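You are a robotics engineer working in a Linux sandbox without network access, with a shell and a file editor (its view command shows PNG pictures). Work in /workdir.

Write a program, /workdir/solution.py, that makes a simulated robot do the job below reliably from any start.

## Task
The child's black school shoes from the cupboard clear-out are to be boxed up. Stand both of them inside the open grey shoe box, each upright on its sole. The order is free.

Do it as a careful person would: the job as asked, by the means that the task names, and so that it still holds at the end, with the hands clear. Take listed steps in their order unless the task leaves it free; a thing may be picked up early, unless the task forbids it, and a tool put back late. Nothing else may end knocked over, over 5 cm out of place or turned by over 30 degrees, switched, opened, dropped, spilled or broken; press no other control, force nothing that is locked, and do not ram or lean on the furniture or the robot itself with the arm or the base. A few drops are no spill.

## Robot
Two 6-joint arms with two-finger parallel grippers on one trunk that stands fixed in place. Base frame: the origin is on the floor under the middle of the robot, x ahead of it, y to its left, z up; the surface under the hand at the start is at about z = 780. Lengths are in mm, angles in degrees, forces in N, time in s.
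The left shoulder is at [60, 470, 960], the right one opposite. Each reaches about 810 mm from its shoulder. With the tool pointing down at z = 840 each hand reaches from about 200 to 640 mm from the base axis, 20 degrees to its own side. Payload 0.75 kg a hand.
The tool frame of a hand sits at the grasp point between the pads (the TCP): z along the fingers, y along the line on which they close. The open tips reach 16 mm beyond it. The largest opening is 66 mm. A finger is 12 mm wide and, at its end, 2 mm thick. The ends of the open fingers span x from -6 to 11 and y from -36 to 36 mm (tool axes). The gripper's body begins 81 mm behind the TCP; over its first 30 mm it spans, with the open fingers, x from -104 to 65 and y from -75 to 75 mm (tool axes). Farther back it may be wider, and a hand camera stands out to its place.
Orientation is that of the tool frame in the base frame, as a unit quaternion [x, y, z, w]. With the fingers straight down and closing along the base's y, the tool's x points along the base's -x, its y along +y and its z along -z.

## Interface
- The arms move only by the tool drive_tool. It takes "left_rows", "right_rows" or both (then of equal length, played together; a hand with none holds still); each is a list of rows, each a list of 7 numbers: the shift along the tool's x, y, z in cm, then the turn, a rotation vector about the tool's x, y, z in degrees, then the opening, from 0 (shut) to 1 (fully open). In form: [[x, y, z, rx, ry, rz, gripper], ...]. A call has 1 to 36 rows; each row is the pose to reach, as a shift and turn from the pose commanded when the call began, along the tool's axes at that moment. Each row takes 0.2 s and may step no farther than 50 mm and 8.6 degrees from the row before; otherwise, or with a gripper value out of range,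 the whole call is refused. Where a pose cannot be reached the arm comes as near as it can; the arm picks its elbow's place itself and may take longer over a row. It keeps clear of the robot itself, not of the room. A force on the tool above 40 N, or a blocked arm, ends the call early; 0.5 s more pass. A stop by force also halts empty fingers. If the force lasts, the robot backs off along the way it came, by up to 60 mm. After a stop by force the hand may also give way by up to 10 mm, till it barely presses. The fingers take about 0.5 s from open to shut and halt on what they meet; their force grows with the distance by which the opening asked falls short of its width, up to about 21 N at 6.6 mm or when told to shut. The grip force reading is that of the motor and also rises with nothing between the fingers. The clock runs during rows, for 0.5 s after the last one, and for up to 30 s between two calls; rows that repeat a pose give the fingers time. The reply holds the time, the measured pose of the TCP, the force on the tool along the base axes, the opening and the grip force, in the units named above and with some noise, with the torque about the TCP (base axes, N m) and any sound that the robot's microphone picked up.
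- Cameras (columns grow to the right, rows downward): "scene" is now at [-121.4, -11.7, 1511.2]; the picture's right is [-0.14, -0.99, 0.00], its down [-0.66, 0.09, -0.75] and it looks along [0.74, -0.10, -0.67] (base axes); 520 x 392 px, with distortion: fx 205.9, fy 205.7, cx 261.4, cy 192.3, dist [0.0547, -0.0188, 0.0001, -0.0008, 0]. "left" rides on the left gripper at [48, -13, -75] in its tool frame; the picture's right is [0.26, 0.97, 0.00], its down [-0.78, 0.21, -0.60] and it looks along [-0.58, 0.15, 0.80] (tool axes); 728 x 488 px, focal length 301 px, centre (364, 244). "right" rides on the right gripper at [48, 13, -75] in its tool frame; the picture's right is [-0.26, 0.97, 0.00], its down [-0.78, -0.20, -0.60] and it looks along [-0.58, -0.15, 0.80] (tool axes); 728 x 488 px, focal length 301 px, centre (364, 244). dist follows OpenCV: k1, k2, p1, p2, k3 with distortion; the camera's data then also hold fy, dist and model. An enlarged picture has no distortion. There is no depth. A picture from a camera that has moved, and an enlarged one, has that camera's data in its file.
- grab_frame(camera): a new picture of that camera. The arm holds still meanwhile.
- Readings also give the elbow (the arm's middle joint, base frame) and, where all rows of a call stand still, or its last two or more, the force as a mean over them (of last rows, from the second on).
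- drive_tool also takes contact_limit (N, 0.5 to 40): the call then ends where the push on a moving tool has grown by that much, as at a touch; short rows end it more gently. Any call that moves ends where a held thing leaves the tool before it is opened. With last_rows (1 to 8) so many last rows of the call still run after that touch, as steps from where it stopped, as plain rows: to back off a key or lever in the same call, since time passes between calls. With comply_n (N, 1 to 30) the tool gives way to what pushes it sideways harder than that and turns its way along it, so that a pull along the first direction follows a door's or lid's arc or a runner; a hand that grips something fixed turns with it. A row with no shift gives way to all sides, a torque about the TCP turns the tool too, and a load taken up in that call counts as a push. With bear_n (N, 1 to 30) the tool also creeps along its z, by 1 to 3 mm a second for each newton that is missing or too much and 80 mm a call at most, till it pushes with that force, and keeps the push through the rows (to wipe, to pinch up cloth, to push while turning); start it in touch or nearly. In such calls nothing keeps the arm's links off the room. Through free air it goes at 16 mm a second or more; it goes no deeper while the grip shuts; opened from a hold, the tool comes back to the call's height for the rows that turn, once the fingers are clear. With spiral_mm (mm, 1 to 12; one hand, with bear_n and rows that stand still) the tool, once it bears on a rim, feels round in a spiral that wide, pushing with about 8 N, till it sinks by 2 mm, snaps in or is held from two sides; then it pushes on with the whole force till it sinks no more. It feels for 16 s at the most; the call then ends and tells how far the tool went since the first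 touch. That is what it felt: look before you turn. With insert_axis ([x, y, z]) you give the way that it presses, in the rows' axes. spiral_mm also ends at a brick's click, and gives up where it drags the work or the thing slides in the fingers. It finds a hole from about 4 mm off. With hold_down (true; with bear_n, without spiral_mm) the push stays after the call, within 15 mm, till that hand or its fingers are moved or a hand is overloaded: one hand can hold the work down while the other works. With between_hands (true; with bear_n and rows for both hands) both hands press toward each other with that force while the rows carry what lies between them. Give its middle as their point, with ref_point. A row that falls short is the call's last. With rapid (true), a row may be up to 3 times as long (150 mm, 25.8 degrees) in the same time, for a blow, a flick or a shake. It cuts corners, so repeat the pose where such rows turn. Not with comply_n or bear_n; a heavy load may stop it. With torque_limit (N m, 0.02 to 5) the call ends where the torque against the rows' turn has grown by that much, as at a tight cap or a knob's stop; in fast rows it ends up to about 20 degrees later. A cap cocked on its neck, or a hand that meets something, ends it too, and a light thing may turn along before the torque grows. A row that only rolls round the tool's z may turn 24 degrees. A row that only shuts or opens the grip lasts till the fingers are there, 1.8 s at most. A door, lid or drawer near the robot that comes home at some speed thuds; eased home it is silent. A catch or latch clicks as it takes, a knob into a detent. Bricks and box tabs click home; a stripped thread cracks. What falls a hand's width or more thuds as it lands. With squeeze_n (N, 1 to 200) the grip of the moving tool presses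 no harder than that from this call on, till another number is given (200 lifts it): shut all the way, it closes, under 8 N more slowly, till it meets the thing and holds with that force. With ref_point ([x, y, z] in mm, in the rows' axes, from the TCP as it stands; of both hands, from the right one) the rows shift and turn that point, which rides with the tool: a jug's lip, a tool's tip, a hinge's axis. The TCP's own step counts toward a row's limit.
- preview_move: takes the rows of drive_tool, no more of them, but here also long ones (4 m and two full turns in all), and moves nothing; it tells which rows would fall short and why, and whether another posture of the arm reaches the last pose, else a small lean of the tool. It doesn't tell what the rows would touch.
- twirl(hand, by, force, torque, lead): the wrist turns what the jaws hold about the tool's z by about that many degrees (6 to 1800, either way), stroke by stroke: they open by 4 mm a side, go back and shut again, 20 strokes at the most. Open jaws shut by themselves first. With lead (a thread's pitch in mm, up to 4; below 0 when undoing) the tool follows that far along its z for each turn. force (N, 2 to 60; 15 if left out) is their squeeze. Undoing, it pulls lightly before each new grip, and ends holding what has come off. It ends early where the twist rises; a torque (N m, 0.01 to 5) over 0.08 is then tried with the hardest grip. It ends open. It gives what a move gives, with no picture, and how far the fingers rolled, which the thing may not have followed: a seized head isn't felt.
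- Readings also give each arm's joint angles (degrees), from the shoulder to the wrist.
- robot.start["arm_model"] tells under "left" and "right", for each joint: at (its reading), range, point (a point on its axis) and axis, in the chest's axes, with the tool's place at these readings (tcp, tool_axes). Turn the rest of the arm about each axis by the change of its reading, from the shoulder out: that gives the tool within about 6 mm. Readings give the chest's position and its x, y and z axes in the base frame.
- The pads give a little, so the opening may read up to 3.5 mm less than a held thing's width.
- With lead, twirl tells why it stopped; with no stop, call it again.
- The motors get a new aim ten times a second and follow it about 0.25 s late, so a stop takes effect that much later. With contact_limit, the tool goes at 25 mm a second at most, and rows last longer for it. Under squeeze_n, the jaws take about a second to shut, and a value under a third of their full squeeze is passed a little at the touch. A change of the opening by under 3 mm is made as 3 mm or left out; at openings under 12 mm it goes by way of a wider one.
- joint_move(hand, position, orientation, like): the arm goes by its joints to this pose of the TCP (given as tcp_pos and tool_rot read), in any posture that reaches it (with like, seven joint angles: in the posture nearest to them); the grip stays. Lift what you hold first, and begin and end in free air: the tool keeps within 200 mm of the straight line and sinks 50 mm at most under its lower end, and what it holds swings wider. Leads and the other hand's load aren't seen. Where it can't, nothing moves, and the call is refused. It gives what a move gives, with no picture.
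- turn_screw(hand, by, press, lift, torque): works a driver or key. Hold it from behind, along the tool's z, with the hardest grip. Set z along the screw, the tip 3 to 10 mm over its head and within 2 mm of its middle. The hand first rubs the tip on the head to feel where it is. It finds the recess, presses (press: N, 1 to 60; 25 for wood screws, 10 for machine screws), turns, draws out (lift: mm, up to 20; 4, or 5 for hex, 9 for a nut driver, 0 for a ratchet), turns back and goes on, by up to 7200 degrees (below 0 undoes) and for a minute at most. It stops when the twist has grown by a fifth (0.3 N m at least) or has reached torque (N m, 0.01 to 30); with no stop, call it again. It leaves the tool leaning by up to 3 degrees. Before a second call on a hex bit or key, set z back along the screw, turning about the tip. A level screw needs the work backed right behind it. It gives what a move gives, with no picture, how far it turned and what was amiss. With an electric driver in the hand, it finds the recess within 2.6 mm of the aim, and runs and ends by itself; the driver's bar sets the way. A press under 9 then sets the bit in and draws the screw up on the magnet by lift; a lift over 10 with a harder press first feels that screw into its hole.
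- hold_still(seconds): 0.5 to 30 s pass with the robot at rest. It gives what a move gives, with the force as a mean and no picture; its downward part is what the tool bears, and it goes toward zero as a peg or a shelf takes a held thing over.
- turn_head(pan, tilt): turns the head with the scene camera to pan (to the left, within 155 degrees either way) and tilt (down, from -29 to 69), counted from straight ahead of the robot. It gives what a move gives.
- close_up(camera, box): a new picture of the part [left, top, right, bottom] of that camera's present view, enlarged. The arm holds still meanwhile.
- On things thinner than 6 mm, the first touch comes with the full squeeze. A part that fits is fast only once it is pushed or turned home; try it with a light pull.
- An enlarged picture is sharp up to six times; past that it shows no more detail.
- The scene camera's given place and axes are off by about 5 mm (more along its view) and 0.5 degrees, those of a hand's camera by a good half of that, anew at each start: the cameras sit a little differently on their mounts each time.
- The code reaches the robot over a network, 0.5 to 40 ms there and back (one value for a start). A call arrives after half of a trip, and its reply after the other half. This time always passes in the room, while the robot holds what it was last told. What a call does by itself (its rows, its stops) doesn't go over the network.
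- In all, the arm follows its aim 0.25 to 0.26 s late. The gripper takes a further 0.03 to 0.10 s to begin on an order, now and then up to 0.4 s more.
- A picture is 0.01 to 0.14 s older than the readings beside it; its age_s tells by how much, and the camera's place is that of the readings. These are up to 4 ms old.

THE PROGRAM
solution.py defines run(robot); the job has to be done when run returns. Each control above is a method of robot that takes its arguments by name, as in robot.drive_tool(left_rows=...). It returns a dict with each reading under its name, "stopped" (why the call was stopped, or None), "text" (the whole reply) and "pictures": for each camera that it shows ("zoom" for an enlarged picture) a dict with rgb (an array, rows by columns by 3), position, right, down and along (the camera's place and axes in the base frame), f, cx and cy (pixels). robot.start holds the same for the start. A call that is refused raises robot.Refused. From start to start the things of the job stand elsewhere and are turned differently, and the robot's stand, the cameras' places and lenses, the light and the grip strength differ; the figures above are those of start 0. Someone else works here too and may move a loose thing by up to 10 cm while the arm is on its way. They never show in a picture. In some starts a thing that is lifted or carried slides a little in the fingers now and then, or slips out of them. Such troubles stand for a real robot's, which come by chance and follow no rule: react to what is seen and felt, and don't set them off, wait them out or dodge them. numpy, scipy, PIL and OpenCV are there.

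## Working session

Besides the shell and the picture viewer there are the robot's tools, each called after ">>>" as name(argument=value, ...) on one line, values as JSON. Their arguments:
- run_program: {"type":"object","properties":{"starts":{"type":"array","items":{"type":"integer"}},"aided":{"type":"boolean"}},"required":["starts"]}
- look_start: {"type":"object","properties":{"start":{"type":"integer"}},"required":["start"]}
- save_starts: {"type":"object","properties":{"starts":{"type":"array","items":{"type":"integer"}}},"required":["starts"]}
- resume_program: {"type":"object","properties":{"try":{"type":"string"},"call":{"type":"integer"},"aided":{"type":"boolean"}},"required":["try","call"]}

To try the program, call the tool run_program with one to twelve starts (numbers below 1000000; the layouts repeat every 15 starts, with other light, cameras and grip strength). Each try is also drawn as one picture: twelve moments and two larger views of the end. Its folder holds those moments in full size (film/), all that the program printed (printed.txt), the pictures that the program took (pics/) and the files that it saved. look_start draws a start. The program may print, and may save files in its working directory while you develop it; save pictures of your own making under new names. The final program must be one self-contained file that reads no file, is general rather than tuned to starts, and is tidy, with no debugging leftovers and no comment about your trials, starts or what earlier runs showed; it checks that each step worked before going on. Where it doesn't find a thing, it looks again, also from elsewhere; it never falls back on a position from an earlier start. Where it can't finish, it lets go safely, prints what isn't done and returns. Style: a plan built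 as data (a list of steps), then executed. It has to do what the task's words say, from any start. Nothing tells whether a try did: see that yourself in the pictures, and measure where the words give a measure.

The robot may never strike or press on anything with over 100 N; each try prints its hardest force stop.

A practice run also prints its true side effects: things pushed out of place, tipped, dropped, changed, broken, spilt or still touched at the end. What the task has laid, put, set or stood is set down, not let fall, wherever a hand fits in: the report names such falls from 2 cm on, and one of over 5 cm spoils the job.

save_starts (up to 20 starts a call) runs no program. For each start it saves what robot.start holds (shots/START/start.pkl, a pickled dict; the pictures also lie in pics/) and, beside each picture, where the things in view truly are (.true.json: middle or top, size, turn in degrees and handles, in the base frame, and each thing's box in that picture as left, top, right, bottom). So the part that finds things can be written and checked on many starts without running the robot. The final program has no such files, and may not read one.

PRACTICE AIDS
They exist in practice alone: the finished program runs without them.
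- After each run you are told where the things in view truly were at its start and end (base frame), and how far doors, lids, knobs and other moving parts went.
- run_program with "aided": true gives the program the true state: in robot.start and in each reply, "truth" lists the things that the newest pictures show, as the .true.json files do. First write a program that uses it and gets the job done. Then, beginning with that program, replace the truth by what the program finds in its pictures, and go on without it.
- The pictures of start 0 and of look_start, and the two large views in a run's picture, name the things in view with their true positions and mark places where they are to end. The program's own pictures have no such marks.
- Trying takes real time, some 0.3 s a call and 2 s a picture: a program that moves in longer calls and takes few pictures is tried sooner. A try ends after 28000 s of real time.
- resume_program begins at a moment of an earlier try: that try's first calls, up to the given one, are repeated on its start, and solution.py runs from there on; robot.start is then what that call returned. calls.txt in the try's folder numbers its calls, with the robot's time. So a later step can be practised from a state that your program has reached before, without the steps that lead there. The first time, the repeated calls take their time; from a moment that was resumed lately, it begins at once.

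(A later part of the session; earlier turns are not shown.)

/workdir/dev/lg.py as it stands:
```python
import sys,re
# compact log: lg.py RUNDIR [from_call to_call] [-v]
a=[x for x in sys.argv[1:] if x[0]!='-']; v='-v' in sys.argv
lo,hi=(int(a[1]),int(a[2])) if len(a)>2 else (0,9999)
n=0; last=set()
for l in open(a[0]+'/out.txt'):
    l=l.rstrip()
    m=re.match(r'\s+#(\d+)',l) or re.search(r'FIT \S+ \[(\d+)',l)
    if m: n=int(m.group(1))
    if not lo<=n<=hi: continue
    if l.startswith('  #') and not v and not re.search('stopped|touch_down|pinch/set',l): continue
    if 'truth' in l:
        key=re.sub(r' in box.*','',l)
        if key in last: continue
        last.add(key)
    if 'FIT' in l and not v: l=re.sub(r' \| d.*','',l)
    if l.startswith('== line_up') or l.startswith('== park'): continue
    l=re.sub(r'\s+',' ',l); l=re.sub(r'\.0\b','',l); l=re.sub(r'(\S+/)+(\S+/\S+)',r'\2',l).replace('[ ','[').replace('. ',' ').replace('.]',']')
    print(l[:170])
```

```bash
cd /workdir/dev; cat p6_steps.py
```

```text
# ---------------------------------------------------------------- looking

# Parts of the bench for the head's enlarged pictures: middle and half size.
AREAS = [((390, -40), (200, 350)), ((390, 270), (200, 250)), ((390, -420), (200, 250))]
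LOOKOUTS = {"left": (250, 250, 1100), "right": (250, -380, 1100)}
# Ways in which a held shoe may have slid: down along the fingers, and toe down about them.
SLIDES = [(0, 0), (8, 12), (14, 0), (16, 18), (18, 30), (18, 42), (18, 55), (26, 10), (28, 30), (28, 45), (0, -20),
          (0, 25)]


def nudged(tool):
    return [tool @ pose(rotation=turn(x, y)) for x, y in ((0, 0), (4, 0), (-4, 0), (0, 4), (0, -4))]


def settle_on_support(shoe, box):
    """Takes a shoe that seems nearly level as level, and one that nearly touches the bench or the box as touching."""
    shoe.frame.attach(None)
    where = shoe.frame.pose
    inside = outside_by(BOX_INNER, place(inverse(box.frame.pose), where[:3, 3])) < 0
    if tilt_of(where) < 4:
        shoe.frame.own = standing(*where[:2, 3], yaw_of(where), where[2, 3])
    gap = extent(shoe)[:, 2].min() - BENCH_Z - BOX_FLOOR * inside
    if gap < 14:
        shoe.frame.own = shifted(shoe.frame.own, z=-gap)
    shoe.frame.attach(box.frame if inside else None)


class Scene:
    """What is known about the box, the shoes and the bench, and the ways to look at them."""

    def __init__(self, robot, arms):
        self.arms, self.camera = arms, SceneCamera(robot, arms)
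        self.box, self.shoes = Box(Frame(np.eye(4))), []
        self.bench = bare_bench(self.camera.whole)
        self.front, self.back = np.inf, -np.inf     # the bench is clear as far as the box or a shoe has stood on it

    @property
    def things(self):
        return [self.box, *self.shoes]

    def overview(self, area):
        middle, half = area
        return self.camera.view(rectangle(half, BENCH_Z + 40) + (*middle, 0))

    def find_box(self, overview, look, viewer):
        """Tries the likely places in the overview, each with a closer look; viewer tells how far off the camera is."""
        known = self.box.frame.own
        for guess in chain([known] if known[2, 3] else [], box_guesses(overview)):
            guess = guess @ pose(rotation=turn(z=180 * (guess[0, :2] @ known[0, :2] < 0)))
            view = look(place(guess, self.box.hull))
            if best_fit([view], [self.box], {self.box.frame: SOUGHT, **viewer}, [guess], self.shoes) >= CONVINCING:
                return True
        return False

    def find_shoes(self, overviews, look, remembered):
        """Adds the missing shoes that can be seen, first where they were and then at the likely places."""
        for shoe in remembered:
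            if shoe.foot in self.missing_feet():
                view = look(extent(shoe))
                if best_fit([view], [shoe], {shoe.frame: UNSTEADY}, others=[self.box, *remembered]) > CONVINCING + 0.1:
                    self.add(shoe, view)
        for _ in self.missing_feet():
            if not self.find_another_shoe(overviews, look):
                break

    def find_another_shoe(self, overviews, look):
        known = [extent(shoe) for shoe in self.shoes]
        for view in overviews:
            view.cover(known, 2)
        for guess in shoe_guesses(overviews):
            view = look(place(guess, rectangle((130, 70)) + SHOE_MIDDLE))
            view.cover(known, 2)
            if shoe := identify_shoe(view, guess, self.missing_feet(), self.things):
                self.add(shoe, view)
                return True
        return False

    def missing_feet(self):
        return [foot for foot in SHOE_RINGS if all(shoe.foot != foot for shoe in self.shoes)]

    def add(self, shoe, view):
        settle_on_support(shoe, self.box)
        best_fit([view], [shoe], {shoe.frame: KNOWN}, others=self.things)
        self.shoes.append(shoe)

    def lookouts(self, box_found):
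        """Places from which a hand's camera sees into the box, or a side of the bench."""
        if box_found:
            over = [self.box.frame.pose @ standing(0, 0, way, 270) @ POINT_DOWN @ pose((40, 0, 0)) for way in (90, -90)]
            yield min(((arm, tool) for arm, tool in product(self.arms, over) if arm.wrist_allows(tool)),
                      key=lambda option: option[0].overreach(option[1]))
        for arm in self.arms:
            yield arm, pose(LOOKOUTS[arm.hand]) @ POINT_DOWN

    def survey(self):
        """Finds the box and both shoes with the head's camera, and with the hands' cameras if that is not enough."""
        remembered, self.shoes = self.shoes, []
        self.camera.frame.own = self.camera.as_read
        overviews = [self.overview(area) for area in AREAS]
        box_found = self.find_box(overviews[0], self.camera.view, {self.camera.frame: SCENE_CAMERA})
        self.find_shoes(overviews, self.camera.view, remembered)
        for arm, lookout in self.lookouts(box_found):
            if box_found and len(self.shoes) == 2:
                break
            arm.travel(lookout, opening=FULL_OPENING)
            view = arm.view()
            if box_found:
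                best_fit([view], [self.box], {arm.tool: TOOL}, nudged(arm.tool.own), self.shoes)
            box_found = box_found or self.find_box(view, lambda _: view, {arm.tool: TOOL})
            self.find_shoes([view], lambda _: view, remembered)
            arm.park()
        if not box_found:
            raise Setback("the box was not found")
        depths = extent(*self.things)[:, 0]
        self.front, self.back = min(self.front, depths.min()), max(self.back, depths.max())

    def sight_shoe(self, arm, shoe):
        """Finds a standing shoe in the hand's picture, and with it where the tool truly is."""
        spreads = {arm.tool: TOOL, shoe.frame: KNOWN}
        if best_fit([arm.view()], [shoe], spreads, nudged(arm.tool.own), self.things) < CONVINCING:
            raise Setback("the shoe is not where it should be")

    def sight_box(self, *beside):
        """Finds the box anew, and returns a picture of it and of the things beside it."""
        view = self.camera.view(extent(self.box, *beside))
        if best_fit([view], [self.box], {self.box.frame: SOUGHT}, others=self.shoes) >= CONVINCING:
            return view
        if self.find_box(self.overview(AREAS[0]), self.camera.view, {}):
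            return self.camera.view(extent(self.box, *beside))
        raise Setback("the box can't be seen")

    def sight_load(self, arm, shoe):
        """Finds how the shoe hangs in the fingers, and returns the pictures."""
        views = [arm.view(), self.sight_box(shoe)]
        if arm.width < LEAST_HELD_WIDTH:
            raise Setback("the shoe slipped out of the fingers")
        pinch = shoe.frame.parent
        toe_down = np.sign(shoe.frame.own[1, 1])
        guesses = [pinch.own] + [pose((0, 0, slide), turn(y=toe_down * angle)) for slide, angle in SLIDES]
        if best_fit(views, [shoe], {pinch: PINCH, arm.tool: TOOL}, guesses, self.things) < CONVINCING - 0.15:
            raise Setback("the shoe can't be made out in the fingers")
        return views

    def sight_goal(self, arm, shoe):
        """Fits the held shoe, the box and what is in it to the same pictures, so that their errors cancel."""
        views = self.sight_load(arm, shoe)
        boxed = [other for other in self.shoes if other.frame.parent is self.box.frame]
        spreads = {arm.tool: TOOL, shoe.frame.parent: PINCH, **{thing.frame: KNOWN for thing in [self.box, *boxed]}}
        best_fit(views, [self.box, shoe, *boxed], spreads, nudged(arm.tool.own), self.things)
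        return boxed


# ---------------------------------------------------------------- doing

CARRY_Z = 1030.0
PIVOT = 10.0                      # how far beyond the grasp point a held shoe turns on the fingertips
GREATEST_DROOP = 34.0             # a shoe that hangs more steeply is put back and taken anew
ROUNDS = 18


class Load:
    """How a shoe hangs in the fingers, and the way to set it down.

    A shoe that hangs toe down turns level on the fingertips as it is set down; one that leans sideways lands as it is.
    """

    def __init__(self, arm, shoe):
        held = inverse(arm.tool.pose) @ shoe.frame.pose
        self.sole = sole_of(shoe, held)                         # in the tool's axes
        self.lowest = self.sole[self.sole[:, 2].argmax()]
        self.droop = wrap(2 * np.degrees(np.arctan2(held[2, 0], held[0, 0]))) / 2
        level = POINT_DOWN @ pose((0, 0, PIVOT), turn(y=self.droop)) @ pose((0, 0, -PIVOT)) @ held
        self.grip = inverse(standing(*level[:2, 3], yaw_of(level), sole_of(shoe, level)[:, 2].min())) @ POINT_DOWN
        self.overhang = max(self.lowest[2] - self.grip[2, 3], 0)      # how much lower it hangs than it will stand

    def on_arc(self, target, height):
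        """The target, shifted for a tool at that height over it, so that a drooping toe need not scrape along."""
        x, _, z = self.lowest
        depths = self.grip[2, 3] + np.array([0, np.clip(height, 0, self.overhang)])
        level, raised = np.sqrt(np.maximum(x ** 2 + (z - PIVOT) ** 2 - (depths - PIVOT) ** 2, 0))
        return target @ pose((np.sign(x) * (level - raised), 0, 0))


class Job:
    """Plans the work and carries out its steps; each action checks its own result."""

    def __init__(self, robot):
        self.arms = [Arm(robot, hand) for hand in PARKING]
        for arm in self.arms:
            arm.park()
        self.scene = Scene(robot, self.arms)
        self.failures = []          # the first steps of the transfers that went wrong
        self.under_way = None       # the first step of the present transfer
        self.dropped = set()        # the feet of the shoes that have fallen since they were last set down
        self.origin = None          # where the held shoe stood

    def plan(self):
        self.scene.survey()
        return make_plan(self.arms, self.scene, self.failures, self.dropped)

    def execute(self, plan):
        for step in plan:
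            if step.action == "reach":
                self.under_way = step
            getattr(self, step.action)(step.arm, step.shoe, step.target)

    def reach(self, arm, shoe, grip):
        opening = APPROACH_OPENING + min(slant_of(grip) / 3, 11)
        arm.travel(backed_off(self.grip_pose(shoe, grip), 120), opening=opening)
        self.scene.sight_shoe(arm, shoe)
        arm.descend(self.grip_pose(shoe, grip), 50)
        self.scene.sight_shoe(arm, shoe)

    def pinch(self, arm, shoe, grip):
        arm.descend(self.grip_pose(shoe, grip), 0)
        arm.set_fingers(0)
        if not LEAST_HELD_WIDTH < arm.width < GREATEST_HELD_WIDTH + slant_of(grip) / 2:
            raise Setback("the fingers did not close on the shoe's wall")
        self.origin = standing(*shoe.frame.pose[:2, 3], yaw_of(shoe.frame.pose))
        straight = min(grips(shoe.foot), key=lambda other: np.linalg.norm(other - grip))
        shoe.frame.attach(None)
        guesses = [shoe.frame.own, arm.tool.pose @ inverse(straight)]
        if best_fit([arm.view()], [shoe], {shoe.frame: UNSTEADY}, guesses, self.scene.things) < CONVINCING:
            raise Setback("the shoe is not in the fingers as it should be")
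        pinch = Frame(inverse(arm.tool.pose) @ shoe.frame.pose @ straight, arm.tool)
        shoe.frame = Frame(inverse(straight), pinch)

    def lift(self, arm, shoe, _):
        tool = arm.tool.pose
        top = shifted(at_height(tool, CARRY_Z + 8), x=self.room_inward(shoe, tool))
        arm.move(shifted(tool, z=40), top, step=25)
        arm.rise(CARRY_Z)
        self.scene.sight_load(arm, shoe)
        if abs(Load(arm, shoe).droop) > GREATEST_DROOP:
            raise Setback("the shoe has slid too far in the fingers")

    def carry(self, arm, shoe, goal):
        self.carry_over(arm, shoe, goal.pose)

    def lower(self, arm, shoe, goal):
        for above_floor in (BOX_HEIGHT + 20, BOX_HEIGHT - 10, 45) if goal.parent else (45,):
            load = self.line_up(arm, shoe, goal)
            height = above_floor + load.overhang
            arm.descend(load.on_arc(goal.pose @ load.grip, height), height)
        self.set_down(arm, self.line_up(arm, shoe, goal), goal.pose)

    def release(self, arm, shoe, goal):
        self.let_go(arm, shoe)
        self.dropped.discard(shoe.foot)
        arm.rise(arm.tool.pose[2, 3] + 115)
        scene = self.scene
        views = [arm.view(), scene.sight_box(shoe)]
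        best_fit(views, [scene.box], {arm.tool: TOOL, scene.box.frame: KNOWN}, others=scene.things)
        guesses = [shoe.frame.own @ pose((x, 0, 0)) for x in (0, -20, 20)]
        score = best_fit(views, [shoe], {shoe.frame: UNSTEADY, arm.tool: TOOL}, guesses, scene.things)
        settle_on_support(shoe, scene.box)
        if score < CONVINCING or not (is_boxed(shoe, scene.box) if goal.parent else stands_flat(shoe)):
            raise Setback("the shoe does not stand as it should")

    def roll_over(self, arm, shoe, grip):
        start = self.grip_pose(shoe, grip)
        arm.descend(start, 0)
        arm.move(*(pose(point, start[:3, :3]) for point in rolling(shoe)[0][1:]), step=5)
        arm.rise(TRAVEL_Z)
        if best_fit([arm.view(), self.scene.camera.view(extent(shoe))], [shoe], {shoe.frame: KNOWN, arm.tool: TOOL},
                    others=self.scene.things) > CERTAIN:
            raise Setback("the shoe did not roll over")

    def park(self, arm, *_):
        arm.park()

    def grip_pose(self, shoe, grip):
        return stooped(shoe.frame.pose @ grip, self.scene.back)

    def room_inward(self, shoe, tool):
        """How far a shoe can go toward the middle of the bench as it rises, away from the edge or the things behind."""
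        scene = self.scene
        for shift in np.linspace(np.clip((scene.front + scene.back) / 2 - tool[0, 3], -80, 80), 0, 9):
            where = shifted(self.origin, x=shift)
            clear_behind = shift < 0 or sole_of(shoe, where)[:, 0].max() < scene.back
            if clear_behind and is_free(shoe, where, scene) and is_free(shoe, self.origin, scene):
                return shift
        return 0.0

    def line_up(self, arm, shoe, goal):
        """Looks afresh, moves the goal to the best place there, checks it, and returns how the shoe hangs."""
        boxed = self.scene.sight_goal(arm, shoe)
        if goal.parent and boxed:
            goal.own, room = roomiest(shoe, goal.own, boxed[0])
            if room < -2 * LEAST_ROOM:
                raise Setback("the other shoe is in the way")
        load = Load(arm, shoe)
        target = goal.pose @ load.grip
        if arm.overreach(target) > 45 or abs(arm.roll(target)) > ROLL_LIMIT + 8:
            raise Setback("the goal is out of reach")
        if not goal.parent and not is_free(shoe, goal.pose, self.scene, 8):
            raise Setback("the place on the bench is no longer free")
        tool = arm.tool.pose
        passing = arm.within_reach(at_height(load.on_arc(target, tool[2, 3] - target[2, 3]), tool[2, 3]))
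        if sole_of(shoe)[:, 2].min() < RIM_Z and not within(passing, tool, 45, 30):
            raise Setback("the goal has moved")
        return load

    def carry_over(self, arm, shoe, where):
        """Takes the held shoe over a place without swinging it toward the things at the back of the bench."""
        load = Load(arm, shoe)
        sole, z = load.sole, max(CARRY_Z, RIM_Z + 40 + load.lowest[2])
        arm.rise(z)
        start, end = (at_height(tool, z) for tool in (arm.tool.pose, where @ load.grip))
        back = max(self.scene.back, place(start, sole)[:, 0].max(), place(end, sole)[:, 0].max())
        way = [arm.between(start, end, share) for share in np.linspace(0, 1, 5)]
        arm.insist(*(shifted(tool, x=min(back - place(tool, sole)[:, 0].max(), 0)) for tool in way[1:]), exactly=True)

    def set_down(self, arm, load, where):
        target = where @ load.grip
        for height in (*np.arange(load.overhang + 4, 28, -14), 20):
            arm.descend(load.on_arc(target, height), height)
        arm.touch_down(target)
        if arm.width < LEAST_HELD_WIDTH or arm.tool.pose[2, 3] > target[2, 3] + 14:
            raise Setback("the shoe did not come to rest where it should")

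    def let_go(self, arm, shoe):
        where = arm.tool.pose @ inverse(Load(arm, shoe).grip)
        shoe.frame = Frame(standing(*where[:2, 3], yaw_of(where)))
        settle_on_support(shoe, self.scene.box)
        arm.set_fingers(RELEASE_OPENING)

    def put_back(self, arm, shoe):
        """Sets a held shoe down where it was taken from, or on the nearest free place."""
        self.carry_over(arm, shoe, self.origin)
        with suppress(Setback):
            self.scene.sight_load(arm, shoe)
        where, load = self.origin, Load(arm, shoe)
        if not is_free(shoe, where, self.scene, 5):
            where = min((spot for spot in free_places(shoe, self.scene)
                         if effort(arm, spot @ load.grip, self.scene) < RELAY_EFFORT),
                        key=lambda spot: np.linalg.norm((spot - self.origin)[:2] * (50, 50, 0, 1)), default=where)
            self.carry_over(arm, shoe, where)
        self.set_down(arm, load, where)

    def recover(self):
        """Leaves both hands empty and out of the way."""
        if self.under_way:
            self.failures.append(self.under_way)
        for arm in self.arms:
            for shoe in self.scene.shoes:
                if shoe.frame.rides_on(arm.tool):
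                    if arm.width > LEAST_HELD_WIDTH:
                        with suppress(Setback):
                            self.put_back(arm, shoe)
                    if arm.width < LEAST_HELD_WIDTH:
                        self.dropped.add(shoe.foot)
                    self.let_go(arm, shoe)
            if arm.opening < RELEASE_OPENING:
                arm.set_fingers(RELEASE_OPENING)
            with suppress(Setback):
                arm.park()
        self.under_way = None

    def shoes_boxed(self):
        return sum(is_boxed(shoe, self.scene.box) for shoe in self.scene.shoes)


def run(robot):
    job = Job(robot)
    for _ in range(ROUNDS):
        try:
            plan = job.plan()
            if not plan:
                break
            job.execute(plan)
        except (Setback, robot.Refused) as setback:
            print(f"Setback: {setback}")
            job.recover()
    missing = 2 - job.shoes_boxed()
    print(f"Not done: {missing} of the two shoes not seen standing in the box." if missing
          else "Both shoes stand in the box.")
```

```bash
cd /workdir/dev; cat exp_blind.py; echo ------; cat wrap.py; echo -----; cat brief.sh; cat show.py; ls ../runs | tail -20
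```

```text
_fb, _fs = Scene.find_box, Scene.find_shoes
_N = {'n': 0}
_survey = Scene.survey
def _sv(s):
    _N['n'] += 1
    return _survey(s)
Scene.survey = _sv
def _find_box(s, overview, look, viewer):
    if s.camera.frame in viewer and _N['n'] == 1: return False
    return _fb(s, overview, look, viewer)
def _find_shoes(s, overviews, look, remembered):
    if len(overviews) == 3: return
    return _fs(s, overviews, look, remembered)
Scene.find_box, Scene.find_shoes = _find_box, _find_shoes
------


# ======== development only ========
import pickle as _pickle, time as _time, traceback as _tb, sys as _sys
_OUT, _LOG, _IMS, _TRUTH = [], [], [], {}
np.set_printoptions(suppress=True, precision=1)
def _say(*a): _OUT.append(' '.join(str(np.round(x, 2)) if isinstance(x, (float, np.floating)) else str(x) for x in a))
def _caller(k=2):
    f = _sys._getframe(k); names = []
    while f and len(names) < 4:
        n = f.f_code.co_name
        if n in ('execute', 'run', '_run'): break
        if not n.startswith(('_', '<')): names.append(n)
        f = f.f_back
    return '/'.join(names[::-1])
class _Proxy:
    def __init__(s, r):
        s._r = r; s.start = dict(r.start); s.Refused = r.Refused
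        if not all(h in s.start.get('pictures', {}) for h in PARKING):
            s.start = dict(r.hold_still(seconds=0.5))
            s.start['pictures'] = {h: r.grab_frame(camera=h)['pictures'][h] for h in PARKING}
        _LOG.append(('start', '', {}, s.start)); s._note(r.start)
    def _note(s, r):
        if r.get('truth'): _TRUTH['last'] = r['truth']
    def __getattr__(s, name):
        def _call(**kw):
            r = getattr(s._r, name)(**kw); _LOG.append((name, _caller(), kw, r)); s._note(r)
            if name == 'drive_tool':
                h = 'left' if 'left_rows' in kw else 'right'
                _say(f'  #{len(_LOG)-1} t={r["t"]}', _caller(), h, len(kw[h + '_rows']), np.array(r[h + '_tcp_pos']), 'F', r[h + '_wrist_force'], 'w', r[h + '_grip_width'], r[h + '_finger_force'], kw.get('contact_limit', ''), (r['stopped'] or '')[:75], *[f'{k}: {v}' for k, v in r.items() if 'sound' in k or 'hear' in k])
            return r
        return _call
_view_init = View.__init__
def _vi(s, picture, *a): _view_init(s, picture, *a); s.rgb = picture['rgb']; s.n = len(_LOG) - 1
View.__init__ = _vi
def _draw(v, shapes, others, text):
    im = np.ascontiguousarray((255 * (v.rgb[:, :, ::-1] / 255.) ** .6).astype(np.uint8))
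    im[v.free == 0] = im[v.free == 0] // 4 * 3 + np.array([40, 0, 40], np.uint8)
    for sh in shapes:
        f = match_edges(v, sh, [*shapes, *others], 3.0)
        for p, g in zip(v.project(f.points), f.strengths * np.exp(-.5 * (f.offsets / 1.2) ** 2)):
            cv2.circle(im, tuple(np.round(p).astype(int)), 1, (0, int(255 * g), int(255 * (1 - g))), -1)
    cv2.putText(im, text, (4, 16), 0, .55, (0, 255, 255), 2)
    return im
def _p(M): return f'{M[:3,3]} yaw {yaw_of(M):.1f} tilt {tilt_of(M):.1f}'
_best_fit = best_fit
_DRAWN = {}
def best_fit(views, shapes, spreads, guesses=(), others=(), **kw):
    before = {f: f.pose for f in spreads}; t = _time.process_time()
    score = _best_fit(views, shapes, spreads, guesses, others, **kw)
    who = _caller()
    if 'identify' not in who or score > .45:
        _say('   FIT', who, [v.n for v in views], type(shapes[0]).__name__, getattr(shapes[0], 'foot', ''), score, [round(float(agreement([v], sh, [*shapes, *others])), 2) for sh in shapes for v in views], _p(shapes[0].frame.pose), '| d', *[np.r_[difference(f.pose, b)[:3, 3], turn_of(difference(f.pose, b))] for f, b in before.items() if 'find_box' not in who and 'identify' not in who], '%.1fs' % (_time.process_time() - t))
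    if 'identify' not in who:
        for v in views: _DRAWN[v.n] = _draw(v, shapes + [o for o in others if o not in shapes], others, f'{v.n} {who[-40:]} {score:.2f}')
    return score
def _truth():
    T = _TRUTH.get('last', []); b = [t for t in T if t['name'] == 'shoe box' and 'centre' in t]
    for t in T:
        if t['name'] == 'school shoe':
            rel = inverse(standing(*b[0]['centre'][:2], b[0]['yaw'], 0)) @ standing(*t['centre'][:2], t['yaw'], 0) if b else np.eye(4)
            _say('      truth', t['centre'], t['yaw'], t['tilt'], t['foot_top_z'], 'in box', rel[:2, 3], round(yaw_of(rel)), b and (b[0]['centre'][:2], b[0]['yaw']))
def _wrap(cls, name):
    f = getattr(cls, name)
    def _g(s, *a):
        _say('==', name, *[x.hand if isinstance(x, Arm) else x.foot if isinstance(x, Shoe) else _p(x.own) if isinstance(x, Frame) else _p(x @ POINT_DOWN) if isinstance(x, np.ndarray) else '' for x in a])
        try: return f(s, *a)
        except Setback as e: _say('!!!! SETBACK', e); raise
        finally:
            for sh in s.scene.shoes:
                rel = inverse(s.scene.box.frame.pose) @ sh.frame.pose
                if name == 'plan' or any(sh is x for x in a): _say('      belief', sh.foot, _p(sh.frame.pose), 'in box', _p(rel))
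            if name != 'park': _truth()
    setattr(cls, name, _g)
for _n in ('plan', 'reach', 'pinch', 'lift', 'carry', 'line_up', 'lower', 'release', 'roll_over', 'park', 'recover'): _wrap(Job, _n)
_run = run
def run(robot):
    try: _run(_Proxy(robot))
    except Exception: _say(_tb.format_exc()); print(_tb.format_exc()[-600:])
    finally:
        open('out.txt', 'w').write('\n'.join(_OUT) + '\n')
        _pickle.dump([(n, t, kw, {**r, 'pictures': {c: {k: v for k, v in p.items() if k != 'rgb'} for c, p in r.get('pictures', {}).items()}}) for n, t, kw, r in _LOG], open('log.pkl', 'wb'))
        _pickle.dump({k: cv2.imencode('.jpg', v, [cv2.IMWRITE_JPEG_QUALITY, 80])[1] for k, v in _DRAWN.items()}, open('drawn.pkl', 'wb'))
-----
#!/bin/bash
# brief.sh RUN [lo hi]
python3 lg.py ../runs/$1 $2 $3 | grep -E "^==|truth|SETBACK|DROPPED|belief|Trace|Error" | awk '/^== (pinch|lift|lower)/{skip=1;next} /^==/{skip=0} /^== plan/{p=1} /^== (reach|carry|release|recover)/{p=0} /belief/&&!p{next} /truth/&&skip{next} {print}' | sed -E 's/ \(\[/ box [/; s/ in box \[0 0\] 0 \[\]//' | cut -c1-125
import sys,pickle,cv2,numpy as np
d=pickle.load(open(sys.argv[1]+'/drawn.pkl','rb')); ks=sorted(d)
if len(sys.argv)>2: lo,hi=int(sys.argv[2]),int(sys.argv[3]); ks=[k for k in ks if lo<=k<=hi]
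ims=[cv2.imdecode(d[k],1) for k in ks][:16]
cols=4 if len(ims)>9 else 3 if len(ims)>4 else 2; w=1920//cols if cols>2 else 728; h=w*3//4
out=np.zeros((-(-len(ims)//cols)*h,cols*w,3),np.uint8)
for k,i in enumerate(ims):
    i=cv2.resize(i,(w,min(h,round(i.shape[0]*w/i.shape[1]))),interpolation=cv2.INTER_AREA); out[k//cols*h:k//cols*h+i.shape[0],k%cols*w:k%cols*w+w]=i
cv2.imwrite('/workdir/dev/a.png',out); print(ks)
024_start3
024_start34
024_start38
024_start9
025_start39
025_start40
025_start41
025_start42
025_start43
025_start44
025_start47
025_start52
025_start53
025_start56
025_start57
025_start58
026_start0
026_start3
026_start4
026_start8
```

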